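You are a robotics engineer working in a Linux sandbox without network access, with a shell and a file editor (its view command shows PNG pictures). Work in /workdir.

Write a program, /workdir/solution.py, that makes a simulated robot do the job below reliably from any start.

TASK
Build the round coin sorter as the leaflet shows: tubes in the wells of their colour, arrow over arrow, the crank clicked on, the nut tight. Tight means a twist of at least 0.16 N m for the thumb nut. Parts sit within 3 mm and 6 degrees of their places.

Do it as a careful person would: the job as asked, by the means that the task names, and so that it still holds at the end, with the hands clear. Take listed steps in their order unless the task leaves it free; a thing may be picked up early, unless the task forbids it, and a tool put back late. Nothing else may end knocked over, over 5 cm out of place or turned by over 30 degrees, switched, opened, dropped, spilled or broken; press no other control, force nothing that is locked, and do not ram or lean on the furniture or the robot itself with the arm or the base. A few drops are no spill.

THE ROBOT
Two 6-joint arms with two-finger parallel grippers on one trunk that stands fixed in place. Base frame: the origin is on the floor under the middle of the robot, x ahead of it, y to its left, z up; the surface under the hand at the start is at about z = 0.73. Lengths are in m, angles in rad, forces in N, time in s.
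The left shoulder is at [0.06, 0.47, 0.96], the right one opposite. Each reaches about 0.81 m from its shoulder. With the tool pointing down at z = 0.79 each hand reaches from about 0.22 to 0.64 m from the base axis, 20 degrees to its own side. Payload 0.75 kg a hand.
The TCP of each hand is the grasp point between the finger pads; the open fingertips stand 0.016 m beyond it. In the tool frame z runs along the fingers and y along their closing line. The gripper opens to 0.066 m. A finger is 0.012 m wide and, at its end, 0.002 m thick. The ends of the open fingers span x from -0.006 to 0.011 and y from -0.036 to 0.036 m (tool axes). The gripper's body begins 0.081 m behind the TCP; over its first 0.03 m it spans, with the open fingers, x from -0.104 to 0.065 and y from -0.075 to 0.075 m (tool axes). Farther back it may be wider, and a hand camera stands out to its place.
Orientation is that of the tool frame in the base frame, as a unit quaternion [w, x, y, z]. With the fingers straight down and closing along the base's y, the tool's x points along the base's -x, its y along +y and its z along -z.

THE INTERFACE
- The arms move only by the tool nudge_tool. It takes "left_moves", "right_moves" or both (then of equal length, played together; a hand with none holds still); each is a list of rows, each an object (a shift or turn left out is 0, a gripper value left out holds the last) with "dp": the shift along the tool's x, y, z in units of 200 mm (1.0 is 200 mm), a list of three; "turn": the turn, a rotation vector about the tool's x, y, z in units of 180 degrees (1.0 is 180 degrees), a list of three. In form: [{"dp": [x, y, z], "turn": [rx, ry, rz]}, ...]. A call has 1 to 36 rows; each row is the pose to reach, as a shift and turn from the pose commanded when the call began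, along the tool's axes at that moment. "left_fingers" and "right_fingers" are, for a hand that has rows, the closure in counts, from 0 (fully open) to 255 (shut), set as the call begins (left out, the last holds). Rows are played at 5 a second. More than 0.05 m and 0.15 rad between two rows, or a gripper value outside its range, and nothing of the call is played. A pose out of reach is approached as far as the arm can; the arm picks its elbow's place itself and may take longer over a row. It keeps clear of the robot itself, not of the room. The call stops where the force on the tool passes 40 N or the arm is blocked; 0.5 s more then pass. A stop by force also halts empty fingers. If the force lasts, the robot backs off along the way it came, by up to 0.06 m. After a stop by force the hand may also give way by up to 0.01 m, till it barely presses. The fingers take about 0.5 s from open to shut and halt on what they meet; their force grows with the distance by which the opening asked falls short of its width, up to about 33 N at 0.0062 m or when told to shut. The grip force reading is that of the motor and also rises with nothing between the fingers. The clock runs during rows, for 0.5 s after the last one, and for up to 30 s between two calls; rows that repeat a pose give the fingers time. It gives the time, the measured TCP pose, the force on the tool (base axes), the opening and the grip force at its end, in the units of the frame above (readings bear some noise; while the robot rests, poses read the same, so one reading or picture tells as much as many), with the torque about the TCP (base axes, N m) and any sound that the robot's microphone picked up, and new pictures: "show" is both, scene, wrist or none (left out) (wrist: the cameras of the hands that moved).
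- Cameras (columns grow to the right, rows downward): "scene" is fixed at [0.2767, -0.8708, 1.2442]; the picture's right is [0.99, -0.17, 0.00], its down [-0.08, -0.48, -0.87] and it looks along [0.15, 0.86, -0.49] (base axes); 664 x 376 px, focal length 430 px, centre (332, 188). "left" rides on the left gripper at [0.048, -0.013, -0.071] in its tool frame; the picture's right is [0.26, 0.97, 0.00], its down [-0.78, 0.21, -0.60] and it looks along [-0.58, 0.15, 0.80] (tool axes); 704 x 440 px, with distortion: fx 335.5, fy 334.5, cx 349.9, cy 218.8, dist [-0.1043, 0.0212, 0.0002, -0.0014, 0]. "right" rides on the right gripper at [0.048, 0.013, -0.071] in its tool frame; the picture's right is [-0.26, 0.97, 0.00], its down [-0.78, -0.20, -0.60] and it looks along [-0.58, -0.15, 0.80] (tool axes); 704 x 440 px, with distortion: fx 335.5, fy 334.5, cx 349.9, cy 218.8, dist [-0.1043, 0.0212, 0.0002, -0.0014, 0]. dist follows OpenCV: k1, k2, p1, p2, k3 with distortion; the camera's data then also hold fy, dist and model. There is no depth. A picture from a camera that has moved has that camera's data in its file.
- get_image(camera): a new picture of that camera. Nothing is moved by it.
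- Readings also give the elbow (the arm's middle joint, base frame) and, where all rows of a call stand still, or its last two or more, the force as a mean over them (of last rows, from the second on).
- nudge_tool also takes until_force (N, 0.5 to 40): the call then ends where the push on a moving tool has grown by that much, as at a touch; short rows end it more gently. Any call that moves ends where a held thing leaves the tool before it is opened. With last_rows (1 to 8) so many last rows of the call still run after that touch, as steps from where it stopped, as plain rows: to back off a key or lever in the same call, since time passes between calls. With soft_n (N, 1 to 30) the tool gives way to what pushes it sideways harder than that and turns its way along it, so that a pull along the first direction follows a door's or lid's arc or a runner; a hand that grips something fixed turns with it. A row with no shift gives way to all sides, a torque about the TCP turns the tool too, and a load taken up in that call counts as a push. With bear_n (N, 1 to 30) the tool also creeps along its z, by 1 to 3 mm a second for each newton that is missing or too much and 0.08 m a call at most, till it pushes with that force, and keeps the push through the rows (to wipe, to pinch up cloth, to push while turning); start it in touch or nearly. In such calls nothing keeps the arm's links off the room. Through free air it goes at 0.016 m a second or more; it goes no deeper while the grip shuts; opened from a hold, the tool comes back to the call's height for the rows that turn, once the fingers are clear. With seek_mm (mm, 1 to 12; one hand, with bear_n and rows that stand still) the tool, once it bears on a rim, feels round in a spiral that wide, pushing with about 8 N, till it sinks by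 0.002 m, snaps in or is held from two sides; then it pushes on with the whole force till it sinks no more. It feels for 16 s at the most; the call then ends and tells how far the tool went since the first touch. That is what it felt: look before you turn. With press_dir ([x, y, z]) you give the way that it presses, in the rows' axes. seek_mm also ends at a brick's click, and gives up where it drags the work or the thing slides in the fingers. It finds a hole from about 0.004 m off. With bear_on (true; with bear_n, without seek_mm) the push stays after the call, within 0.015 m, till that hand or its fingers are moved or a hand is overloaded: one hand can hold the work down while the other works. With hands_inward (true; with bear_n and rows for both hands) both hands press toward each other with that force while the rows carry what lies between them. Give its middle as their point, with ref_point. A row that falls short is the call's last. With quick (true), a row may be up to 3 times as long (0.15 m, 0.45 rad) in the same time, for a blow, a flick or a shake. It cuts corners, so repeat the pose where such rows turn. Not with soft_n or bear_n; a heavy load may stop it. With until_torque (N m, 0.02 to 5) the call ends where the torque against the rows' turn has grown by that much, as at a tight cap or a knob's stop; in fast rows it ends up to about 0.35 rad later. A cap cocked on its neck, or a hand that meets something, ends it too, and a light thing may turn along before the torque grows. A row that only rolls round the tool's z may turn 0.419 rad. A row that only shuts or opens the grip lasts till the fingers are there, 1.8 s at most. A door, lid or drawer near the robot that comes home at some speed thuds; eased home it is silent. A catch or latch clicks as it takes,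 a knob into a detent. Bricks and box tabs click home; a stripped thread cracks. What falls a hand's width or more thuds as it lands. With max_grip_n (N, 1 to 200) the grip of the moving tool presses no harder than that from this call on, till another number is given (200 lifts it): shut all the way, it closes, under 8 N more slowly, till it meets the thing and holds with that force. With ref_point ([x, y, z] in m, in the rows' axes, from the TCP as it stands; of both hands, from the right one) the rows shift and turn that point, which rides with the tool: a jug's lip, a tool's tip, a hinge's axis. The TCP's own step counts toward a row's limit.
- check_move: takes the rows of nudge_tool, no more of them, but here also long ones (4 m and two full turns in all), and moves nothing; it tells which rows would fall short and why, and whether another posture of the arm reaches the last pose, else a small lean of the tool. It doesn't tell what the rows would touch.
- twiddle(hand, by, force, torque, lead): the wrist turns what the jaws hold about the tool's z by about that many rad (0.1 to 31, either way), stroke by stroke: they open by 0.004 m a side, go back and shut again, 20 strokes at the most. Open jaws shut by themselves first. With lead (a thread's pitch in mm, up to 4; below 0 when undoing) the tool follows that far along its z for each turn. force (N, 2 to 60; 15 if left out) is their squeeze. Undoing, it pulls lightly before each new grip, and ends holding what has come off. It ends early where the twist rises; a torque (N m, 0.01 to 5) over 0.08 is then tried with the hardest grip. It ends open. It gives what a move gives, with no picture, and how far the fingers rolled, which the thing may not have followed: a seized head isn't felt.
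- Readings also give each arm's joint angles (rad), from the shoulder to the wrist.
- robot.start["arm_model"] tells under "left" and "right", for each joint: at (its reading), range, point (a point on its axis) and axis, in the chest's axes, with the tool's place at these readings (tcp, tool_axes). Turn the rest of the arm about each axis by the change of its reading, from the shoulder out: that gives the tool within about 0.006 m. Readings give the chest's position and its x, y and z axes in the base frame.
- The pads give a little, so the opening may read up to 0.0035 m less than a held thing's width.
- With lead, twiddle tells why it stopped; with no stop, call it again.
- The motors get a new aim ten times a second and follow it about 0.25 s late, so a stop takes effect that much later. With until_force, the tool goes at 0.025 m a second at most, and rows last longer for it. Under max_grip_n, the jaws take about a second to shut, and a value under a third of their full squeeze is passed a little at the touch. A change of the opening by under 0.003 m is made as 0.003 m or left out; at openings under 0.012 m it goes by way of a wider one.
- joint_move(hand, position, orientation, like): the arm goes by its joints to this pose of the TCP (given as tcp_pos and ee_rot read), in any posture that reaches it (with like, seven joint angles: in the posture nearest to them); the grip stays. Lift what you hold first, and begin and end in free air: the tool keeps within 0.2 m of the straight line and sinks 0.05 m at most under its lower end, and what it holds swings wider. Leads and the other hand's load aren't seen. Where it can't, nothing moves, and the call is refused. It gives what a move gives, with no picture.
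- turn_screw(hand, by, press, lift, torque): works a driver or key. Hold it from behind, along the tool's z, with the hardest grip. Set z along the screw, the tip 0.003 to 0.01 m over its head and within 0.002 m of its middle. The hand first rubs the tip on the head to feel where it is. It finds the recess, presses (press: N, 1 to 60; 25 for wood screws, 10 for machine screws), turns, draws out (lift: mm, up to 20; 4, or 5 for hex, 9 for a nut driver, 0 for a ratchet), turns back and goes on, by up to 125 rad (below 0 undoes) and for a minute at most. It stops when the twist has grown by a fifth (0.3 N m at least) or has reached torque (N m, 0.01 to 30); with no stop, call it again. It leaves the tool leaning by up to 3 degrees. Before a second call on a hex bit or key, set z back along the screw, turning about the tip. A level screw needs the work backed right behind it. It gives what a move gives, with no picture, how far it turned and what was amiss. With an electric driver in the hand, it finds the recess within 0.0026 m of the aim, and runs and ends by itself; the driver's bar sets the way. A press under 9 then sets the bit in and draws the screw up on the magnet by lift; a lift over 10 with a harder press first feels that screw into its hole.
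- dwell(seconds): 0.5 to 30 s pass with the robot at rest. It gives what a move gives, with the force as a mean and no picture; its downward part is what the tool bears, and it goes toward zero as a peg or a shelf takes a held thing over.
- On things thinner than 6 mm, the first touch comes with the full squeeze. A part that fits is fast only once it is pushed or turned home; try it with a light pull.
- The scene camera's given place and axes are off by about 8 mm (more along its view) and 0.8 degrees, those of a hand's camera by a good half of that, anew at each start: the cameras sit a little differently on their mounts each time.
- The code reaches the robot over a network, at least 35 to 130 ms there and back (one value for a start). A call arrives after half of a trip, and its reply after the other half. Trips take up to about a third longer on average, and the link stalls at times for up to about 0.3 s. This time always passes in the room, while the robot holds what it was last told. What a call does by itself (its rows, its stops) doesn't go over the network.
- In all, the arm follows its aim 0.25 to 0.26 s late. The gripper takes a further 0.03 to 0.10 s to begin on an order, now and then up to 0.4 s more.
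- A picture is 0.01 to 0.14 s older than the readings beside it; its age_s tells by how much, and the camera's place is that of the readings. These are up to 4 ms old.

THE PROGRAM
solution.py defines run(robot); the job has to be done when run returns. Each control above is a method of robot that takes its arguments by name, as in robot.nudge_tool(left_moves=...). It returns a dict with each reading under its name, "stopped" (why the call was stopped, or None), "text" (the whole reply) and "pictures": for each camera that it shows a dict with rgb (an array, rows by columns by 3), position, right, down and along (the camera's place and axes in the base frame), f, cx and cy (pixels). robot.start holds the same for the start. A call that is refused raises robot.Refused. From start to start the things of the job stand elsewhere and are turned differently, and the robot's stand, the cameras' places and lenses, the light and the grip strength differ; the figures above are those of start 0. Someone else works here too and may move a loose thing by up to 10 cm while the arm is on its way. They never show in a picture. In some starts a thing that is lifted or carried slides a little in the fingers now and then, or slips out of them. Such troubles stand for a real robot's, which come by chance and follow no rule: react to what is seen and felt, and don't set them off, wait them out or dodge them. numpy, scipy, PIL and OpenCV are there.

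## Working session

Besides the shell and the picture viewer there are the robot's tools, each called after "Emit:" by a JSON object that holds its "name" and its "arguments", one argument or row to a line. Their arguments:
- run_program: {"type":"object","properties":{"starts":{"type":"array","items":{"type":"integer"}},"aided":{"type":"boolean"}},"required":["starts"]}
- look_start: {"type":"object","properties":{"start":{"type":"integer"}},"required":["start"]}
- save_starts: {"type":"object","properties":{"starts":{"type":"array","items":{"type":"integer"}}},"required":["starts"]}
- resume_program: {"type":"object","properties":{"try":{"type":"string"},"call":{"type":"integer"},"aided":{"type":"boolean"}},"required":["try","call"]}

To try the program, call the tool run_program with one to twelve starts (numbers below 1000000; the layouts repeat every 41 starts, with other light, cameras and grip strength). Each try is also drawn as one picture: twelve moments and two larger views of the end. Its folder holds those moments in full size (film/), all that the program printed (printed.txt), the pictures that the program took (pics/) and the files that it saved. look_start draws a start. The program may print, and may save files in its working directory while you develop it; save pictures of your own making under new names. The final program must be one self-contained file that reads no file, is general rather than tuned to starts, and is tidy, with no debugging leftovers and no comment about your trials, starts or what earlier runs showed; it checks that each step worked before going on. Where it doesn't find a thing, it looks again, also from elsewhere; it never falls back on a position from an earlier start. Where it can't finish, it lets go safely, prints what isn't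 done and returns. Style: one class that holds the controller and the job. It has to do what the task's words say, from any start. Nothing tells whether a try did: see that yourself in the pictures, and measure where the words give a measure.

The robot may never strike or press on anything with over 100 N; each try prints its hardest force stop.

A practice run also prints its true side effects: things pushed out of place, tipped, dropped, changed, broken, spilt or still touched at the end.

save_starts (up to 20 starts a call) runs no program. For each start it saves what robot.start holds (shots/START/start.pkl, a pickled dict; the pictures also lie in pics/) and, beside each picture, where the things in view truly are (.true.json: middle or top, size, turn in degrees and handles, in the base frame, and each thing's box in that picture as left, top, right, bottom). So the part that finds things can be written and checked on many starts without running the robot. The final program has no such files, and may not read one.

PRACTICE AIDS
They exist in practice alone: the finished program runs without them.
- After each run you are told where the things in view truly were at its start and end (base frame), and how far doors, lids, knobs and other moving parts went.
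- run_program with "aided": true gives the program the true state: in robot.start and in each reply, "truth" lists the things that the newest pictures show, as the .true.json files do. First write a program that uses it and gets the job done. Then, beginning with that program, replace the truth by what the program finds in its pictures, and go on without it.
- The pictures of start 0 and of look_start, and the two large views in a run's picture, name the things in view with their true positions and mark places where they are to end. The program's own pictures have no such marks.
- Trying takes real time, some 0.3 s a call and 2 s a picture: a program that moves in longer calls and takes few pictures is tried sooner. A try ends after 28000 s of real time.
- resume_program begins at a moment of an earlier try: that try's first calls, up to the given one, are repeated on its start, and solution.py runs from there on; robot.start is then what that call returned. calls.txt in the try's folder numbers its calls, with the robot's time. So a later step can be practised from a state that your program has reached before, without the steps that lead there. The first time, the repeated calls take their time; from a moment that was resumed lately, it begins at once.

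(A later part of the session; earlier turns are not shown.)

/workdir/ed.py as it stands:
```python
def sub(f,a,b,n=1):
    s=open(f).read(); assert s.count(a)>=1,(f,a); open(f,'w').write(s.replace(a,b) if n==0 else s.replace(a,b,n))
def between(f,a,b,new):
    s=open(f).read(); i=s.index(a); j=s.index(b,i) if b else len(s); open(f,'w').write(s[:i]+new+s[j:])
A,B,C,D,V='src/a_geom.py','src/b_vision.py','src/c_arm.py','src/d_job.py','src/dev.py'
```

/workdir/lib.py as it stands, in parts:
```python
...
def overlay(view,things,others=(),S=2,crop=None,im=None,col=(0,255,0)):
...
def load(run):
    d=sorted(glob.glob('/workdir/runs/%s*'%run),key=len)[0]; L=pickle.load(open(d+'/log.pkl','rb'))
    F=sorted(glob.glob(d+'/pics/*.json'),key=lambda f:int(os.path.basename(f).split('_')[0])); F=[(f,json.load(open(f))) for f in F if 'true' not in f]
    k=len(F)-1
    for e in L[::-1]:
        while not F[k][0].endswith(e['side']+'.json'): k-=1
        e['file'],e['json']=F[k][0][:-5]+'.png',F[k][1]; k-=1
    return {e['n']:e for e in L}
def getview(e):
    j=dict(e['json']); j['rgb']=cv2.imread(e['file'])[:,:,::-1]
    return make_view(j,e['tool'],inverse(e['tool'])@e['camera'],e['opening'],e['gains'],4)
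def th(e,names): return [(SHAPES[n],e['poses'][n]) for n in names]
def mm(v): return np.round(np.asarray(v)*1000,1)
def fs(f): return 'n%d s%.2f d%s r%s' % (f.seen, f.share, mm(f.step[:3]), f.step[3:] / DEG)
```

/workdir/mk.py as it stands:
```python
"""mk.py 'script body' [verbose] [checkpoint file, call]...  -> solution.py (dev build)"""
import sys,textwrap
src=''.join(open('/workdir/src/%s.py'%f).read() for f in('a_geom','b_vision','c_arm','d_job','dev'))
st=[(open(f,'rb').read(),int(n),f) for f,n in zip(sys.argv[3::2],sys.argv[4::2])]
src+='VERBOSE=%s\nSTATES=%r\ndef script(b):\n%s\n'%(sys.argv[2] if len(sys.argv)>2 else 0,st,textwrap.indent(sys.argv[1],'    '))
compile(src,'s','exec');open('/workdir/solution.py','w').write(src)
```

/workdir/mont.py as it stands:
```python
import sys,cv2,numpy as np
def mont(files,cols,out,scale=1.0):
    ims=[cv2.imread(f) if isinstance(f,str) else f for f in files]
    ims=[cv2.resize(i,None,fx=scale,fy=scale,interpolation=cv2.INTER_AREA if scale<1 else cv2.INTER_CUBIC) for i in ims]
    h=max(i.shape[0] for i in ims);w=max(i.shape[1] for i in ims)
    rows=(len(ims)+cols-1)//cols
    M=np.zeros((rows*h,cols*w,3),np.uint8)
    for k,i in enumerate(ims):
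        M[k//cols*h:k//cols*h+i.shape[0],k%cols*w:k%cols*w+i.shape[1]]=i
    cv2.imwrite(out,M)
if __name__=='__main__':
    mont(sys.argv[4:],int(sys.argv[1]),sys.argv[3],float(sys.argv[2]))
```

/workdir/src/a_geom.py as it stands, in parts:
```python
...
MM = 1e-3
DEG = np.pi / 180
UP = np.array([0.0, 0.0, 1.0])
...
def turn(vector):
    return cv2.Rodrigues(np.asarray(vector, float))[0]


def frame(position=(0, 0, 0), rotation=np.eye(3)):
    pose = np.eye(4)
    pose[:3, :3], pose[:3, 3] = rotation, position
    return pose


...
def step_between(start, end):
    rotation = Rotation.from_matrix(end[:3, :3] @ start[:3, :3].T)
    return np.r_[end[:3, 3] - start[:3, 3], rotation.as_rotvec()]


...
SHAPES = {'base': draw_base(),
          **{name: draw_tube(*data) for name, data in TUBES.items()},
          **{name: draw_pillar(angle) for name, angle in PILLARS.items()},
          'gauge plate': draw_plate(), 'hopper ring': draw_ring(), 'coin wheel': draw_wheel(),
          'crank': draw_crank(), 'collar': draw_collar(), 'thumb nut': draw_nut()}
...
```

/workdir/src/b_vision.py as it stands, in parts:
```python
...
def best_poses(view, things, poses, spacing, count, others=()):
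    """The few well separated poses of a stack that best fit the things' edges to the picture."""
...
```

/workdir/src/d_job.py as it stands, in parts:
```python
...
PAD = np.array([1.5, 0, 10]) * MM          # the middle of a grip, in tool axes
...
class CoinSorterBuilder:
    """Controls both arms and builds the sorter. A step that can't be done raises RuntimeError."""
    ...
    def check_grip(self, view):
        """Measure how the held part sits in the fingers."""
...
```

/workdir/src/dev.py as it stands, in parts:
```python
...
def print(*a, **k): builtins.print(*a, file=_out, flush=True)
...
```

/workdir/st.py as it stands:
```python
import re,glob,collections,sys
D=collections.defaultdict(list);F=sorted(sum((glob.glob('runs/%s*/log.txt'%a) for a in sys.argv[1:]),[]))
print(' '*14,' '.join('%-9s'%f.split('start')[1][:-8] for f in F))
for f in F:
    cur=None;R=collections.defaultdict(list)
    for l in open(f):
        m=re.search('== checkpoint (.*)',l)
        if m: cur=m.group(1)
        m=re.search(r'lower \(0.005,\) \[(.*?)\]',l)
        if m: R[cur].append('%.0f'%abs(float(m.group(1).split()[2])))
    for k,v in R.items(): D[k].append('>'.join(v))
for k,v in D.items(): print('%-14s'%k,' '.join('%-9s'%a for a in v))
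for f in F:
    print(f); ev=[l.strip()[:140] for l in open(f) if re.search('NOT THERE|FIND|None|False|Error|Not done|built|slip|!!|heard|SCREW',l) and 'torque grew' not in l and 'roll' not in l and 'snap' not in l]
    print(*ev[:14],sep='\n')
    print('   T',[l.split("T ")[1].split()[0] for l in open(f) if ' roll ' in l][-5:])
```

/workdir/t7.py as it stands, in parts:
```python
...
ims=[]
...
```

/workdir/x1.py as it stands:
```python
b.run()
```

Emit:
{"name": "run_program", "arguments": {
  "starts": [14,17,19,50]
}}

```text
start 14: the program ran to its end; ended at 1011 s after 562 calls; force stops 0; side effects: none; picture: runs/030_start14/film.png
truly, at the start (base frame, m): round coin sorter base middle [0.439, -0.033, 0.741], turned -83.0 degrees; five pence tube middle [0.4, 0.328, 0.771], turned -90.0 degrees; one penny tube middle [0.32, 0.394, 0.771], turned -90.0 degrees; twenty pence tube middle [0.4, 0.196, 0.771], turned -90.0 degrees; one pound tube middle [0.32, 0.262, 0.771], turned -90.0 degrees; ten pence tube middle [0.4, 0.394, 0.771], turned -90.0 degrees; two pence tube middle [0.32, 0.328, 0.771], turned -90.0 degrees; fifty pence tube middle [0.32, 0.196, 0.771], turned -90.0 degrees; two pound tube middle [0.4, 0.262, 0.771], turned -90.0 degrees; pillar middle [0.505, 0.25, 0.78], turned -90.0 degrees; pillar middle [0.57, 0.25, 0.78], turned -90.0 degrees; pillar middle [0.505, 0.19, 0.78], turned -90.0 degrees; pillar middle [0.57, 0.19, 0.78], turned -90.0 degrees; gauge plate middle [0.506, -0.276, 0.766], turned -90.0 degrees; hopper ring middle [0.331, -0.377, 0.746], turned -90.0 degrees; coin wheel middle [0.54, 0.357, 0.747], turned -90.0 degrees
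truly, at the end (base frame, m): round coin sorter base middle [0.34, 0.016, 0.741], turned -93.0 degrees; five pence tube middle [0.293, 0.0, 0.773], turned -90.0 degrees; one penny tube middle [0.32, -0.031, 0.773], turned -90.0 degrees; twenty pence tube middle [0.359, -0.032, 0.773], turned -94.0 degrees; one pound tube middle [0.389, -0.007, 0.773], turned -95.0 degrees; ten pence tube middle [0.391, 0.033, 0.773], turned -93.0 degrees; two pence tube middle [0.365, 0.063, 0.773], turned -93.0 degrees; fifty pence tube middle [0.326, 0.066, 0.773], turned -94.0 degrees; two pound tube middle [0.296, 0.04, 0.773], turned -93.0 degrees; pillar middle [0.401, -0.05, 0.784], turned -104.0 degrees; pillar middle [0.277, -0.042, 0.784], turned -103.0 degrees; pillar middle [0.409, 0.075, 0.784], turned -105.0 degrees; gauge plate middle [0.334, 0.017, 0.848], turned -94.0 degrees; hopper ring middle [0.343, 0.016, 0.832], turned -93.0 degrees; coin wheel middle [0.343, 0.017, 0.833], turned -95.0 degrees; collar middle [0.342, 0.017, 0.859], turned -89.0 degrees
real 1161 s built 19

start 17: the program ran to its end; ended at 1058 s after 607 calls; force stops 0; side effects: none; picture: runs/030_start17/film.png
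truly, at the start (base frame, m): round coin sorter base middle [0.407, -0.073, 0.741], turned -89.0 degrees; five pence tube middle [0.35, 0.278, 0.771], turned -90.0 degrees; one penny tube middle [0.27, 0.344, 0.771], turned -90.0 degrees; twenty pence tube middle [0.35, 0.146, 0.771], turned -90.0 degrees; one pound tube middle [0.27, 0.212, 0.771], turned -90.0 degrees; ten pence tube middle [0.35, 0.344, 0.771], turned -90.0 degrees; two pence tube middle [0.27, 0.278, 0.771], turned -90.0 degrees; fifty pence tube middle [0.27, 0.146, 0.771], turned -90.0 degrees; two pound tube middle [0.35, 0.212, 0.771], turned -90.0 degrees; pillar middle [0.455, 0.2, 0.78], turned -90.0 degrees; pillar middle [0.52, 0.2, 0.78], turned -90.0 degrees; pillar middle [0.455, 0.14, 0.78], turned -90.0 degrees; pillar middle [0.52, 0.14, 0.78], turned -90.0 degrees; gauge plate middle [0.474, -0.296, 0.766], turned -90.0 degrees; hopper ring middle [0.301, -0.399, 0.746], turned -90.0 degrees; coin wheel middle [0.49, 0.307, 0.747], turned -90.0 degrees
truly, at the end (base frame, m): round coin sorter base middle [0.311, 0.002, 0.741], turned -93.0 degrees; five pence tube middle [0.264, -0.015, 0.773], turned -97.0 degrees; one penny tube middle [0.291, -0.045, 0.773], turned -95.0 degrees; twenty pence tube middle [0.33, -0.047, 0.773], turned -94.0 degrees; one pound tube middle [0.36, -0.021, 0.773], turned -95.0 degrees; ten pence tube middle [0.363, 0.018, 0.773], turned -93.0 degrees; two pence tube middle [0.335, 0.048, 0.773], turned -92.0 degrees; fifty pence tube middle [0.297, 0.051, 0.773], turned -94.0 degrees; two pound tube middle [0.267, 0.024, 0.773], turned -95.0 degrees; pillar middle [0.372, -0.064, 0.784], turned -105.0 degrees; pillar middle [0.248, -0.057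, 0.784], turned -82.0 degrees; pillar middle [0.379, 0.06, 0.784], turned -87.0 degrees; gauge plate middle [0.306, 0.002, 0.848], turned -93.0 degrees; hopper ring middle [0.314, 0.002, 0.832], turned -93.0 degrees; coin wheel middle [0.314, 0.002, 0.833], turned -91.0 degrees; collar middle [0.314, 0.002, 0.859], turned -85.0 degrees
real 1275 s built 19

start 19: the program ran to its end; ended at 785 s after 471 calls; force stops 0; side effects: none; picture: runs/030_start19/film.png
truly, at the start (base frame, m): round coin sorter base middle [0.47, 0.001, 0.741], turned -91.0 degrees; five pence tube middle [0.4, 0.378, 0.771], turned -90.0 degrees; one penny tube middle [0.32, 0.444, 0.771], turned -90.0 degrees; twenty pence tube middle [0.4, 0.246, 0.771], turned -90.0 degrees; one pound tube middle [0.32, 0.312, 0.771], turned -90.0 degrees; ten pence tube middle [0.4, 0.444, 0.771], turned -90.0 degrees; two pence tube middle [0.32, 0.378, 0.771], turned -90.0 degrees; fifty pence tube middle [0.32, 0.246, 0.771], turned -90.0 degrees; two pound tube middle [0.4, 0.312, 0.771], turned -90.0 degrees; pillar middle [0.505, 0.3, 0.78], turned -90.0 degrees; pillar middle [0.57, 0.3, 0.78], turned -90.0 degrees; pillar middle [0.505, 0.24, 0.78], turned -90.0 degrees; pillar middle [0.57, 0.24, 0.78], turned -90.0 degrees; gauge plate middle [0.515, -0.225, 0.766], turned -93.0 degrees; hopper ring middle [0.336, -0.318, 0.746], turned -93.0 degrees; coin wheel middle [0.54, 0.407, 0.747], turned -90.0 degrees
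truly, at the end (base frame, m): round coin sorter base middle [0.35, 0.014, 0.741], turned -90.0 degrees; five pence tube middle [0.304, -0.007, 0.773], turned -87.0 degrees; one penny tube middle [0.332, -0.035, 0.773], turned -89.0 degrees; twenty pence tube middle [0.373, -0.034, 0.773], turned -89.0 degrees; one pound tube middle [0.4, -0.006, 0.773], turned -87.0 degrees; ten pence tube middle [0.4, 0.034, 0.773], turned -90.0 degrees; two pence tube middle [0.371, 0.062, 0.773], turned -89.0 degrees; fifty pence tube middle [0.332, 0.061, 0.773], turned -89.0 degrees; two pound tube middle [0.304, 0.034, 0.773], turned -90.0 degrees; pillar middle [0.415, -0.048, 0.784], turned -56.0 degrees; pillar middle [0.283, -0.049, 0.788], turned -101.0 degrees; pillar middle [0.414, 0.076, 0.784], turned -95.0 degrees; pillar middle [0.29, 0.076, 0.784], turned -101.0 degrees; gauge plate middle [0.517, -0.227, 0.766], turned -88.0 degrees; hopper ring middle [0.336, -0.318, 0.746], turned -93.0 degrees; coin wheel middle [0.54, 0.406, 0.747], turned -90.0 degrees
FAILED RuntimeError('the gauge plate does not go into its place')
real 803 s built 13

start 50: the program ran to its end; ended at 1017 s after 582 calls; force stops 0; side effects: none; picture: runs/030_start50/film.png
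truly, at the start (base frame, m): round coin sorter base middle [0.491, 0.061, 0.741], turned -89.0 degrees; five pence tube middle [0.45, 0.428, 0.771], turned -90.0 degrees; one penny tube middle [0.37, 0.494, 0.771], turned -90.0 degrees; twenty pence tube middle [0.45, 0.296, 0.771], turned -90.0 degrees; one pound tube middle [0.37, 0.362, 0.771], turned -90.0 degrees; ten pence tube middle [0.45, 0.494, 0.771], turned -90.0 degrees; two pence tube middle [0.37, 0.428, 0.771], turned -90.0 degrees; fifty pence tube middle [0.37, 0.296, 0.771], turned -90.0 degrees; two pound tube middle [0.45, 0.362, 0.771], turned -90.0 degrees; pillar middle [0.555, 0.35, 0.78], turned -90.0 degrees; pillar middle [0.62, 0.35, 0.78], turned -90.0 degrees; pillar middle [0.555, 0.29, 0.78], turned -90.0 degrees; pillar middle [0.62, 0.29, 0.78], turned -90.0 degrees; gauge plate middle [0.56, -0.189, 0.766], turned -92.0 degrees; hopper ring middle [0.383, -0.285, 0.746], turned -92.0 degrees; coin wheel middle [0.59, 0.457, 0.747], turned -90.0 degrees
truly, at the end (base frame, m): round coin sorter base middle [0.391, 0.024, 0.741], turned -91.0 degrees; five pence tube middle [0.345, 0.006, 0.773], turned -92.0 degrees; one penny tube middle [0.373, -0.024, 0.773], turned -92.0 degrees; twenty pence tube middle [0.412, -0.025, 0.773], turned -93.0 degrees; one pound tube middle [0.441, 0.003, 0.773], turned -90.0 degrees; ten pence tube middle [0.442, 0.043, 0.773], turned -94.0 degrees; two pence tube middle [0.415, 0.072, 0.773], turned -92.0 degrees; fifty pence tube middle [0.375, 0.072, 0.773], turned -93.0 degrees; two pound tube middle [0.346, 0.045, 0.773], turned -91.0 degrees; pillar middle [0.454, -0.04, 0.784], turned -79.0 degrees; pillar middle [0.329, -0.037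, 0.784], turned -101.0 degrees; pillar middle [0.457, 0.084, 0.784], turned -79.0 degrees; pillar middle [0.333, 0.088, 0.784], turned -79.0 degrees; gauge plate middle [0.385, 0.024, 0.848], turned -91.0 degrees; hopper ring middle [0.393, 0.024, 0.832], turned -91.0 degrees; coin wheel middle [0.393, 0.024, 0.833], turned -90.0 degrees
real 1162 s built 19
```

```bash
cd /workdir; python3 st.py 030; sed -n '/checkpoint third pillar/,/checkpoint fourth/p' runs/030_start19/log.txt | cut -c1-210;  sed -n '/checkpoint gauge/,$p' runs/030_start19/log.txt | grep -v settle | cut -c1-200 | head -40
```

```text
               14        17        19        50       
purple tube    0         0         1         1        
green tube     0         1         1         1        
orange tube    1         1         1         1        
blue tube      0         3         0         0        
yellow tube    0         0         1         1        
teal tube      1         1         0         1        
red tube       10>0      1         1         0        
white tube     0         1         0         0        
first pillar   1         0         0         0        
second pillar  1         0         1         0        
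third pillar   1         0         0         0        
fourth pillar  1         0         1         0        
gauge plate    0         0         17>16>17>17>16>16>11 1        
hopper ring    2         10>9>0    1        
coin wheel     0         1         1        
crank          1         1         1        
collar         0         0         1        
thumb nut      0         0         1        
runs/030_start14/log.txt
[49 108]   FIND sorter 7.5 [342.4  16.2 751.4] y-3.8 l0.0 n644 s0.21 d[ 1.9  0.2 -0.8] r[ 0.   0.1 -0.5]
[559 1002]   SCREW True
The coin sorter is built and its nut is tight.
   T ['0.06', '0.07', '0.13', '0.37', '0.47']
runs/030_start17/log.txt
[56 111]   FIND sorter 9.4 [307.6   1.8 750.8] y-3.8 l0.0 n642 s0.92 d[-4.3  5.8 -1.2] r[-0.1 -0.   4.5]
[490 830]   spot collar None
[604 1050]   SCREW True
The coin sorter is built and its nut is tight.
   T ['0.05', '0.08', '0.08', '0.36', '0.5']
runs/030_start19/log.txt
[52 109]   FIND sorter 7.6 [350.3  14.2 752.9] y0.8 l0.0 n644 s0.19 d[ 0.9 -0.5  0.9] r[-0.1 -0.1  0.3]
[436 720]   sorter n50 s0.34 d[0.9 0.2 0. ] r[ 0.  -0.  -0.1] NOT THERE
[439 729]   FIND sorter 1.5 [349.4  14.5 752.7] y0.7 l0.0 n1167 s0.18 d[ 0.1 -1.  -0.4] r[-0.1  0.  -0.7]
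[454 752]   sorter n47 s0.23 d[-0.4  0.1  0. ] r[ 0. -0.  0.] NOT THERE
[457 761]   FIND sorter 0.3 [349.5  14.3 752.8] y0.6 l0.0 n1388 s0.18 d[ 0.5 -0.9  3.9] r[-0.2 -0.1 -0.9]
raise RuntimeError(f'the {name} does not go into its place')
RuntimeError: the gauge plate does not go into its place
Not done: the gauge plate does not go into its place. Parts not in place: gauge plate, hopper ring, coin wheel, crank, collar, thumb nut.
   T []
runs/030_start50/log.txt
[62 119]   FIND sorter 11.5 [394.   21.8 752. ] y-1.6 l0.0 n601 s0.22 d[-1.1  0.5  4.5] r[ 0.1  0.1 -0.5]
[579 1009]   SCREW True
The coin sorter is built and its nut is tight.
   T ['0.04', '0.0', '0.15', '0.33', '0.32']
[309 554] == checkpoint third pillar
[309 554]   plan third pillar left yaw -40 tilt 0 stretch 0.535 0.570
[311 558]   spot third pillar [562.7 303.1 733.5] y0.0 l0.0 [-1.7 -0.2  0.3]
[311 558]   plan third pillar left yaw -40 tilt 0 stretch 0.534 0.570
[315 563]    settle 3 [-0.5  0.3 -5. ] [-0.3  0.3  0. ]
[317 565]    lower (0.015,) [-0.9  0.6 -1.2] [-0.4  0.1 -0. ] off [  0.4  -2.9 -11.7   0.7   4.7  -1.2] [3.9, -1.6, 4.7] 0.026
[320 568]    settle 3 [ 0.2  0.1 -3.2] [-0.5 -0.2 -0.1]
[321 570]   grasp third pillar True 12.6 14.0
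[324 577]   grip n50 s0.84 d[-0.6 -0.9  0.6] r[ 0.   0.2 -0. ]
[324 577]   sorter n584 s0.70 d[ 0.1 -0.3  0. ] r[ 0.  0. -0.] 
[324 577]    settle 0 [ 1.5 -0.8 -1.9] [-0.1 -0.1 -0. ]
[327 581]    lower (0.004,) [-0.9  1.2 -3.4] [ 0.6  0.3 -0.1] off [  3.  -14.5   0.1   0.8  -1.7   1. ] [-7.6, 17.8, 0.0] 0.0126
[328 582]    settle 1 [-0.8  0.3 -5.8] [ 0.4  0.3 -0.2]
[330 584]    lower (0.005,) [-1.5  1.2 -0.5] [ 0.5  0.4 -0.2] off [ 2.7 -5.2 -7.5 -1.7  3.9 -1.8] [-7.2, 18.2, 1.8] 0.0126
[331 584]   grip n38 s0.87 d[0.  0.  0.5] r[ 0.7  0.1 -0. ]
[331 584]   sorter n372 s0.65 d[-0.7  0.2  0.9] r[-0.3  0.1 -0.3] 
[335 590]   sorter n1064 s0.84 d[ 1.3 -0.1 -0.4] r[ 0.1 -0.   0.3] 
[335 590] INSPECT third pillar True [-0.2  0.2 -0.7] [-0.2  0.  -0. ] real 580
[335 590] == checkpoint fourth pillar
[360 624] == checkpoint gauge plate
[360 624]   plan gauge plate right yaw 40 tilt 0 stretch 0.525 0.573
[363 632]   sorter n277 s0.61 d[ 0.7 -0.7 -2.2] r[0.3 0.2 0.1] 
[363 632]   plan gauge plate right yaw 40 tilt 0 stretch 0.525 0.573
[365 636]   spot gauge plate [ 521.2 -224.1  733.6] y-2.7 l0.0 [-0.1 -0.5 -1.1]
[365 636]   plan gauge plate right yaw 40 tilt 0 stretch 0.524 0.573
[367 640]    lower (0.015,) [-0.3 -0.8 -0. ] [ 0.   0.2 -0.2] off [-0.8 -7.4  0.4  0.4 -4.6 -1.6] [2.1, 1.7, 3.4] 0.026
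[368 641]   grasp gauge plate True 12.8 14.0
[371 647]   grip n445 s0.34 d[-0.6 -0.6 -1. ] r[-0.7 -1.4 -2.4]
[371 647]   sorter n47 s0.47 d[-2.5  1.7  0.5] r[0. 0. 0.] 
[375 652]    lower (0.004,) [-0.8  0.1  1.1] [-0.1  0.1 -0.1] off [  1.2  -8.5   1.1  -2.8 -10.8  -3.9] [-10.3, -14.9, 0.9] 0.013
[377 654]    lower (0.005,) [ 1.8  4.3 16.8] [ 1.1 -0.6  0. ] off [  1.7   4.2  13.2  -3.7 -10.4  -1.2] [8.9, 15.8, 16.7] 0.013
[380 657]   grip n435 s0.31 d[-0.3 -0.4 -1.4] r[ 1.  -0.6 -1.1]
[380 657]   sorter n29 s0.45 d[-0.2  0.5 -0. ] r[ 0.  -0.   0.1] 
[384 662]    lower (0.004,) [1.1 2.  1.1] [ 0.3 -0.5 -0.1] off [  1.2 -10.5   0.1  -2.5   3.5   3.7] [-2.4, -1.4, 3.3] 0.013
[388 666]    lower (0.005,) [ 1.3  2.3 16.3] [ 0.5 -0.7 -0.1] off [ 0.8  6.5 12.3 -2.1 -2.9  1.5] [6.9, 12.3, 15.3] 0.013
[391 669]   grip n424 s0.26 d[-1.  -1.5  1.5] r[-0.4  0.9 -0.5]
[391 669]   sorter n42 s0.48 d[-1.6  1.8  0.2] r[ 0.   0.  -0.6] 
[395 674]    lower (0.004,) [1.3 1.9 1.1] [ 0.5 -0.1  0.3] off [-1.2 -5.8  1.5 -1.4  0.7  3.7] [0.6, 1.8, 7.7] 0.013
[402 681]    lower (0.005,) [ 2.5  3.7 16.7] [ 1.3 -0.6  0. ] off [-1.3  6.6  1.7 -0.   0.7 -1. ] [8.2, 14.6, 15.9] 0.013
[405 684]   grip n424 s0.23 d[-0.5 -1.3  0.6] r[-0.2 -0.2 -0.3]
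[405 684]   sorter n36 s0.47 d[-0.2  1.4  0.3] r[ 0.  -0.  -0.4] 
[408 688]    lower (0.004,) [0.3 1.7 0.8] [ 0.7  0.1 -0.1] off [-0.3 -5.5 -5.1  1.2  1.2 -1.9] [10.9, 18.4, 11.9] 0.013
[414 694]    lower (0.005,) [ 2.5  3.1 16.6] [ 1.  -0.6  0.2] off [ -1.2  -3.8  10.8   2.1 -11.1  -2.3] [10.7, 17.1, 14.6] 0.013
[417 698]   grip n434 s0.33 d[ 0.8 -0.7 -0.3] r[ 0.  -0.3 -1.4]
[417 698]   sorter n46 s0.41 d[ 0.6 -2.9 -0.1] r[-0.  0.  2.] 
[420 702]    lower (0.004,) [0.8 1.  0.8] [ 0.3 -0.  -0.1] off [-0.1 -9.8 -0.2  3.4 -3.3 -4.5] [6.5, 10.2, 8.4] 0.013
[424 706]    lower (0.005,) [ 1.6  2.6 16.1] [ 1.1 -0.5 -0.1] off [-0.4  3.6 -0.1  4.2  2.7 -6.7] [10.2, 15.9, 14.3] 0.013
[427 709]   grip n422 s0.24 d[-0.9 -1.4  0.8] r[-0.3  0.7 -0.7]
[427 709]   sorter n40 s0.50 d[-1.1  1.5  0.6] r[ 0.  -0.  -0.4] 
[430 713]    lower (0.004,) [0.7 0.7 1.1] [ 0.3  0.1 -0.2] off [ 0.8 -9.5 -1.3  0.9 -3.1 -3.3] [1.6, 2.4, 3.6] 0.013
[433 717]    lower (0.005,) [ 1.6  2.9 16.3] [ 0.9 -0.3  0. ] off [  0.1   1.1  11.3   1.8 -10.   -2.9] [9.2, 15.2, 15.1] 0.013
[436 720]   grip n459 s0.31 d[-0.4 -0.6 -0.9] r[-0.3  0.3 -1.6]
[436 720]   sorter n50 s0.34 d[0.9 0.2 0. ] r[ 0.  -0.  -0.1] NOT THERE
[439 729]   FIND sorter 1.5 [349.4  14.5 752.7] y0.7 l0.0 n1167 s0.18 d[ 0.1 -1.  -0.4] r[-0.1  0.  -0.7]
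[442 738]   grip n457 s0.28 d[ 0.6  0.2 -1.7] r[-0.1 -1.1  0.9]
[442 738]   sorter n41 s0.39 d[-0.1 -0.4 -0. ] r[ 0.  -0.   0.1] 
[446 743]    lower (0.004,) [0.9 1.5 5.2] [ 0.4 -0.8  0.3] off [-0.9 -0.7  2.2 -4.6  0.5  6.2] [4.6, 8.5, 10.8] 0.013
[449 746]   grip n478 s0.29 d[ 0.7  1.1 -2. ] r[ 1.1 -0.3  1.1]
[449 746]   sorter n37 s0.43 d[0.8 0.8 0. ] r[ 0.  -0.  -0.9] 
```

```bash
cd /workdir && cat t7.py; cat > t22.py <<'E'
from lib import *
L=load(sys.argv[1]); ims=[]
for n in map(int,sys.argv[2:]):
    e=L[n]; v=getview(e); T=th(e,e['built'])
    if e['held']:
        H=[(SHAPES[e['held']],e['tool']@e['grip'])]
        im=overlay(v,H,T,S=1.4,col=(0,0,255)); im=overlay(v,T,H,S=1.4,im=im)
    else: im=overlay(v,th(e,list(e['poses'])),S=1.4)
    ims.append(im)
cv2.imwrite('v/m.png',np.vstack(ims))
E
python3 t22.py 030_start19 365 371
```

```text
from lib import *
ims=[]
for run,n in ('027_start19',585),('027_start19',591),('027_start19',594):
    L=load(run); n=min(k for k in L if k>=n); e=L[n]; v=getview(e); print(n,e['by'])
    things=th(e,[b for b in e['built'] if b not in TUBES])
    ims.append(overlay(v,things,th(e,TUBES),S=1.5)[0:660,200:850])
cv2.imwrite('v/m.png',np.hstack(ims))
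```

View /workdir/v/m.png

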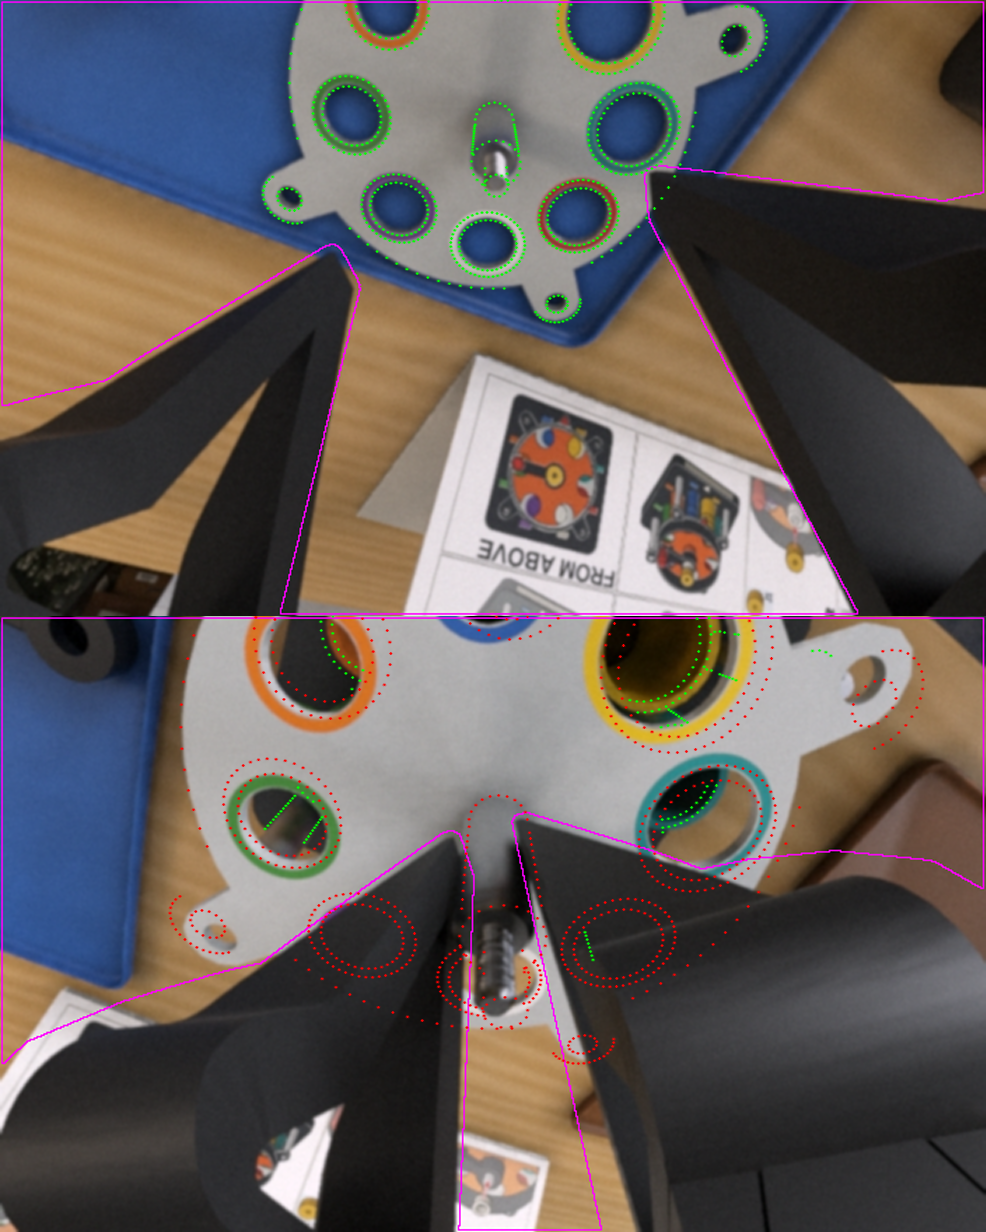

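```bash
cd /workdir && python3 - <<'E'
from ed import *
between(D,"            slides = np.array([frame(PAD","            best = max(map(fit_from",'''            spins = np.arange(-15, 16, 2.5) if form.period else [0]
            turns = [frame(PAD, turn([0, pitch * DEG, 0]) @ turn(UP * spin * DEG))
                     for pitch in range(-24, 25, 3) for spin in spins]
            shifts = [frame(np.array([x, 0, z]) * 1.5 * MM) for x in range(-6, 7) for z in range(-10, 11)]
            slides = (np.array(shifts)[:, None] @ turns).reshape(-1, 4, 4) @ frame(-PAD) @ arm.grip
            guesses = best_poses(local, [(form, np.eye(4))], slides, 1.2 * MM, 5, sorter)
''')
E
cat > t23.py <<'E'
from lib import *
exec(compile(open('/workdir/src/d_job.py').read(),'d','exec'))
import collections
rng=np.random.default_rng(0);R=collections.defaultdict(list)
for run in sys.argv[1:]:
    L=load(run); done=set()
    for n,e in L.items():
        if not e['held'] or 'sorter_is' not in e['by'] or e['held'] in done: continue
        done.add(e['held'])
        if e['held'] in ('green tube','orange tube','teal tube','red tube','second pillar','third pillar','purple tube'): continue
        b=CoinSorterBuilder.__new__(CoinSorterBuilder); b.poses=e['poses']; b.built=e['built']
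        v=getview(e); v.arm=Record(held=e['held'],grip=e['grip']); t=time.time(); f=b.check_grip(v); ref=v.arm.grip
        if f.share<.8: print(run,n,e['held'],fs(f),mm(step_between(e['grip'],ref)[:3]),step_between(e['grip'],ref)[3:]/DEG,'%.1fs'%(time.time()-t))
        for k in range(3):
            s=rng.uniform(-1,1,4)*[5,8,12,8*bool(SHAPES[e['held']].period)]
            v.arm.grip=frame(PAD+np.array([s[0],0,s[1]])*MM,turn([0,s[2]*DEG,s[3]*DEG]))@frame(-PAD)@ref
            g=b.check_grip(v); d=step_between(ref,v.arm.grip)
            R[e['held']].append('%.1f/%.0f%s'%(np.linalg.norm(d[:2])*1000,abs(d[2])*1000,'' if g.share>.55 else '!'))
for k,v in R.items(): print('%-14s'%k,*v)
E
timeout 570 python3 t23.py 030_start19 030_start14 030_start17 030_start50
```

```text
030_start14 339 fourth pillar n45 s0.76 d[-0.7  0.   1.8] r[ 0.37  0.93 -0.06] [ 0.3 -0.4  1.8] [ 0.37  0.93 -0.06] 0.1s
030_start14 446 crank n129 s0.69 d[ 0.2 -1.4 -0.4] r[ 0.74 -0.14  0.76] [ 0.1 -1.5 -0.4] [ 0.74 -0.14  0.76] 0.5s
030_start17 157 blue tube n91 s0.48 d[-0.9 -0.6  0.6] r[ 1.14  1.59 -0.02] [0. 0. 0.] [0. 0. 0.] 0.1s
030_start17 467 crank n145 s0.71 d[-0.1 -0.1 -0.6] r[ 0.15 -0.14 -0.13] [-0.2 -0.1 -0.6] [ 0.15 -0.14 -0.13] 0.6s
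030_start50 462 crank n122 s0.70 d[ 1.  -0.5 -0.1] r[0.14 0.16 0.45] [ 1.  -0.5 -0.1] [0.14 0.16 0.45] 0.6s
blue tube      0.0/0 0.0/0 0.0/0 0.0/0 0.0/0 0.0/0 6.9/5 1.6/3 1.6/3 0.0/0 0.0/0 0.0/0
yellow tube    0.0/0 0.0/0 0.0/0 0.0/0 0.0/0 0.0/0 0.0/0 0.0/0 0.0/0 0.0/0 0.0/0 0.0/0
white tube     0.0/0 0.0/0 0.0/0 0.0/0 0.0/0 0.0/0 0.0/0 0.0/0 0.0/0 0.0/0 0.0/0 0.0/0
first pillar   0.0/0 0.0/0 0.0/0 0.0/0 0.0/0 0.0/0 0.0/0 0.0/0 0.0/0 0.0/0 0.0/0 0.0/0
fourth pillar  0.0/0 0.1/0 0.0/0 0.0/0 0.1/1 0.1/0 0.0/0 0.0/0 0.0/0 0.0/0 0.0/0 0.0/0
gauge plate    0.0/0 0.0/0 0.0/0 0.0/0 0.0/0 0.0/0 0.0/0 0.0/0 0.0/0 0.0/0 0.0/0 0.0/0
hopper ring    0.1/0 0.1/0 0.1/0 0.0/0 0.0/0 0.1/0 1.1/2 0.8/1 0.9/2
coin wheel     0.0/0 0.0/0 0.0/0 0.0/0 0.0/0 0.0/0 0.0/0 0.0/0 0.0/0
crank          0.0/0 0.0/0 0.0/0 0.0/0 0.0/0 0.0/0 0.0/0 0.0/0 0.0/0
collar         0.0/0 0.0/0 0.0/0 0.0/0 0.0/0 0.0/0 0.0/0 0.0/0 0.0/0
thumb nut      0.0/0 0.0/0 0.0/0 0.0/0 0.0/0 0.0/0 0.0/0 0.0/0 0.0/0
```

```bash
cd /workdir && sed -n '/checkpoint blue/,/checkpoint yellow/p;/checkpoint hopper/,/checkpoint coin/p' runs/030_start17/log.txt | grep -v settle | cut -c1-200; python3 t22.py 030_start17 157 $(python3 -c "
from lib import *
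L=load('030_start17');print([n for n,e in L.items() if e['held']=='hopper ring'][0])")
```

```text
[148 326] == checkpoint blue tube
[148 326]   plan blue tube left yaw -50 tilt 0 stretch 0.354 0.530
[150 329]   spot blue tube [352.1 275.5 734.3] y0.0 l0.0 [ 1.2 -1.8  0.8]
[150 329]   plan blue tube left yaw -50 tilt 0 stretch 0.356 0.530
[153 334]    lower (0.015,) [-0.3 -0.5  0.7] [ 0.1  0.3 -0.2] off [ 1.6 -1.3  1.1  2.5 -2.2 -6.7] [2.6, -0.7, 4.8] 0.036
[154 335]   grasp blue tube True 22.7 24.2
[157 342]   grip n91 s0.48 d[-0.9 -0.6  0.6] r[ 1.1  1.6 -0. ]
[157 342]   sorter n440 s0.93 d[ 0.1 -0.6 -0. ] r[-0.2  0.1  0.1] 
[160 346]    lower (0.004,) [ 0.3  1.6 -0.7] [-0.1 -0.3  0.4] off [ 1.8 -7.1 -6.7 -1.5 -1.5  0.2] [-2.0, 2.5, 3.5] 0.0225
[166 358]    lower (0.005,) [ 0.8 -0.7  2.7] [-0.1 -0.3 -0.3] off [  1.    6.9   1.8   1.3 -11.7  -4.2] [-2.0, 6.4, 13.3] 0.0225
[167 358]   grip n77 s0.88 d[ 2.1 -1.2 -3.7] r[0.2 3.4 0.3]
[167 358]   sorter n439 s0.94 d[0.3 0.  0.2] r[-0.3  0.   0. ] 
[171 364]   sorter n677 s0.89 d[-0.4  0.2  0.1] r[-0.1  0.1 -0.2] 
[171 364] INSPECT blue tube True [-0.8 -0.8 -0. ] [-0.1  0.2 -0. ] real 402
[171 364] == checkpoint yellow tube
[378 669] == checkpoint hopper ring
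[378 669]   plan hopper ring right yaw 61 tilt 0 stretch 0.300 0.540
[380 675]   spot hopper ring [ 297.  -398.8  735.6] y-0.4 l0.0 [ 2.2 -1.1  1. ]
[380 675]   plan hopper ring right yaw 61 tilt 0 stretch 0.302 0.540
[383 679]    lower (0.015,) [ 0.  -1.3  0.6] [-0.1 -0.  -0.1] off [ 0.8 -0.2  1.1 -8.1  0.6  7.3] [2.8, 1.8, 5.6] 0.0146
[387 683]   grasp hopper ring True 2.4 3.0
[390 691]   grip n72 s0.92 d[ 2.  -0.8  2.6] r[ 0.1 -0.1  1.9]
[390 691]   sorter n346 s0.81 d[1.5 0.4 1.5] r[ 0.1  0.1 -0.4] 
[392 693]    lower (0.004,) [ 0.6  1.1 -0.7] [ 0.7 -0.5 -0.2] off [ 2.9 -7.1 -2.   2.6 -4.1 -2.7] [2.1, 2.1, 5.1] 0.002
[396 697]    lower (0.005,) [1.3 2.4 9.7] [ 1.3 -0.8  0.2] off [ 2.9  7.4  5.1  0.1 -5.9 -0.6] [5.6, 7.9, 16.2] 0.002
[399 701]   grip n74 s0.55 d[-2.1 -0.2  0.7] r[-0.2  1.4 -0.2]
[399 701]   sorter n373 s0.79 d[ 0.2  0.2 -0.3] r[ 0.1  0.1 -0.1] 
[402 704]    lower (0.004,) [0.7 1.3 0.8] [-1.5  1.1 -0.2] off [  2.1 -11.1   8.2  -2.4  -9.3   3.5] [1.7, 2.4, 4.6] 0.002
[405 708]    lower (0.005,) [0.7 1.2 9.4] [ 0.5 -0.5  0.1] off [ 1.6  5.4  3.1  2.8 -9.  -2.4] [-0.1, -1.5, 12.6] 0.002
[408 712]   grip n73 s0.90 d[ 0.2  0.  -4.6] r[-0.1  6.6  3.8]
[408 712]   sorter n377 s0.82 d[-0.2 -0.2 -0.3] r[ 0.   0.1 -0.6] 
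[413 717]    lower (0.004,) [-0.1 -0.4 -0.1] [ 0.1 -0.1  0.3] off [ 2.4 -9.7  3.8  0.6 -4.4  7.3] [2.5, 3.1, 4.4] 0.002
[415 720]    lower (0.005,) [-0.2 -0.5 -0.1] [ 0.1 -0.2  0.1] off [ 1.7 -7.  -2.7  2.5  3.   2.5] [2.0, 1.7, 4.3] 0.002
[416 720]   grip n59 s0.88 d[ 0.   0.  -0.1] r[-0.2  0.   0. ]
[416 720]   sorter n255 s0.76 d[ 0.5 -0.1  0.9] r[0.  0.1 0. ] 
[420 725]   sorter n800 s0.82 d[-1.2 -0.3 -1.3] r[0.  0.1 0.2] 
[420 725] INSPECT hopper ring True [-0.8 -0.6 -1. ] [0.  0.1 0.1] real 761
[420 725] == checkpoint coin wheel
```

View /workdir/v/m.png

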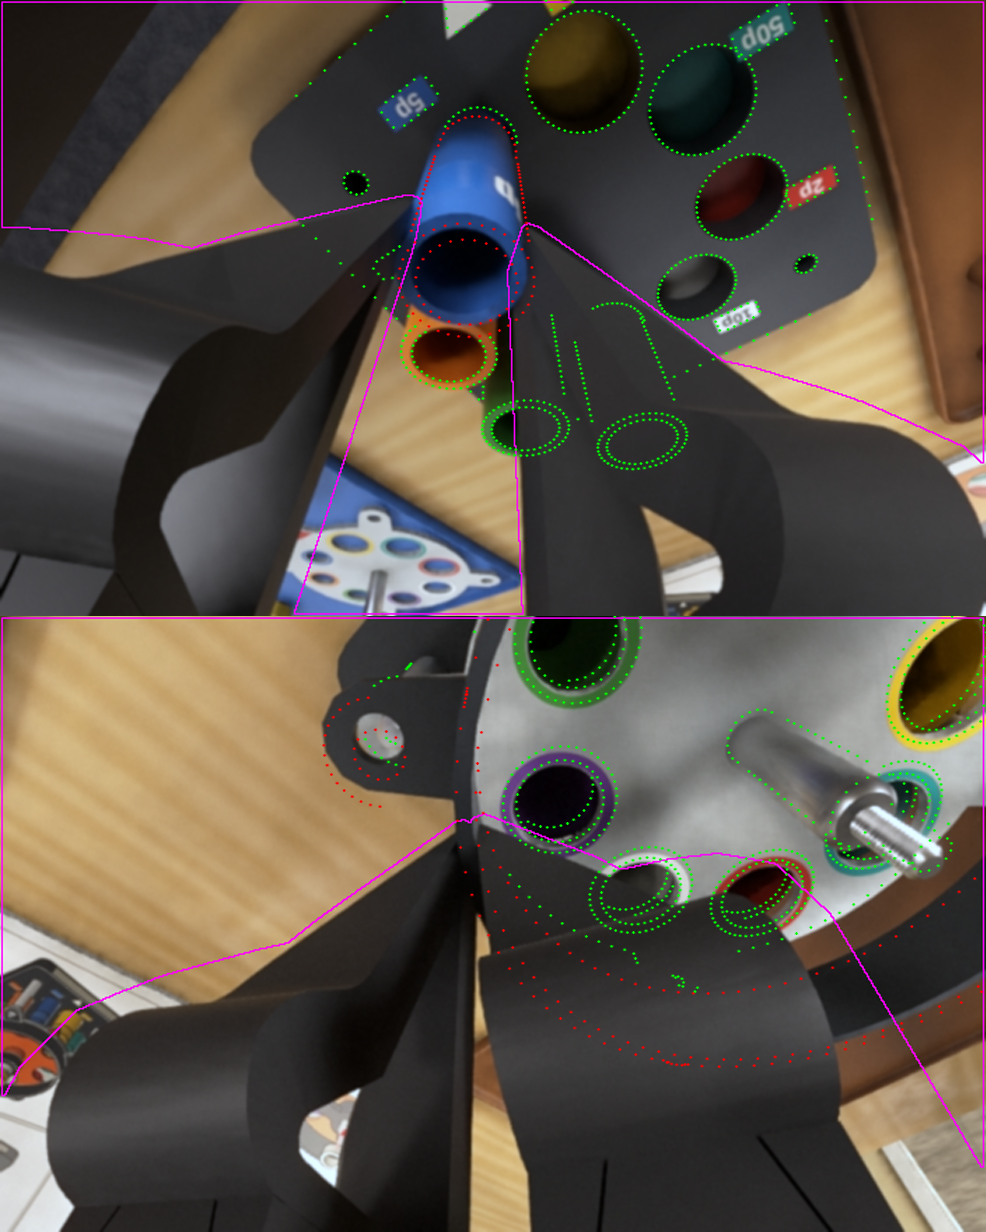

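```bash
cd /workdir && python3 - <<'E'
from ed import *
sub(D,'''            shifts = [frame(np.array([x, 0, z]) * 1.5 * MM) for x in range(-6, 7) for z in range(-10, 11)]
''','''            shifts = [frame(np.array([x, y, z]) * 1.5 * MM)
                      for x in range(-6, 7) for y in (-1, 0, 1) for z in range(-10, 11)]
''')
E
timeout 570 python3 t23.py 030_start19 030_start17 030_start50; python3 st.py 024 025 026 027 030 | grep -E "^(gauge|hopper|coin|crank|collar|thumb| +[0-9]+ )"
```

```text
030_start17 467 crank n145 s0.71 d[-0.1 -0.1 -0.6] r[ 0.15 -0.14 -0.13] [-0.2 -0.1 -0.6] [ 0.15 -0.14 -0.13] 1.6s
030_start50 462 crank n122 s0.70 d[ 1.  -0.5 -0.1] r[0.14 0.16 0.45] [ 1.  -0.5 -0.1] [0.14 0.16 0.45] 1.4s
blue tube      0.0/0 0.0/0 0.0/0 0.0/0 0.0/0 0.0/0 0.0/0 0.0/0 0.0/0
yellow tube    0.0/0 0.0/0 0.0/0 0.0/0 0.0/0 0.0/0 0.0/0 0.0/0 0.0/0
white tube     0.0/0 0.0/0 0.0/0 0.0/0 0.0/0 0.0/0 0.0/0 0.0/0 0.0/0
first pillar   0.0/0 0.0/0 0.0/0 0.0/0 0.0/0 0.0/0 0.0/0 0.0/0 0.0/0
fourth pillar  0.0/0 0.1/0 0.0/0 0.0/0 0.0/0 0.0/0 0.0/0 0.0/0 0.0/0
gauge plate    0.0/0 0.0/0 0.0/0 0.0/0 0.0/0 0.0/0 0.0/0 0.0/0 0.0/0
hopper ring    0.1/0 0.1/0 0.0/0 1.1/1 1.1/2 0.0/0
coin wheel     0.0/0 0.0/0 0.0/0 0.0/0 0.0/0 0.0/0
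crank          0.0/0 0.0/0 0.0/0 0.0/0 0.0/0 0.0/0
collar         0.0/0 0.0/0 0.0/0 0.0/0 0.0/0 0.0/0
thumb nut      0.0/0 0.0/0 0.0/0 0.0/0 0.0/0 0.0/0
               12        13        15        17        12        15        17        18        12        15        17        19        14        17        18        19        14        17        19        50       
gauge plate    0>1       1         4>0       0         0         17>16>17>17>16>16>11 1        
hopper ring    0         1         5>0       2         10>9>0    1        
coin wheel     1         0         1         0         1         1        
crank          1         18>1      0         1         1         1        
collar         1         0         1         0         0         1        
thumb nut      0>41      0         0>40      0         0         1        
```

```bash
cd /workdir && python3 mk.py "$(cat x1.py)" 1
```

```text
(no output)
```

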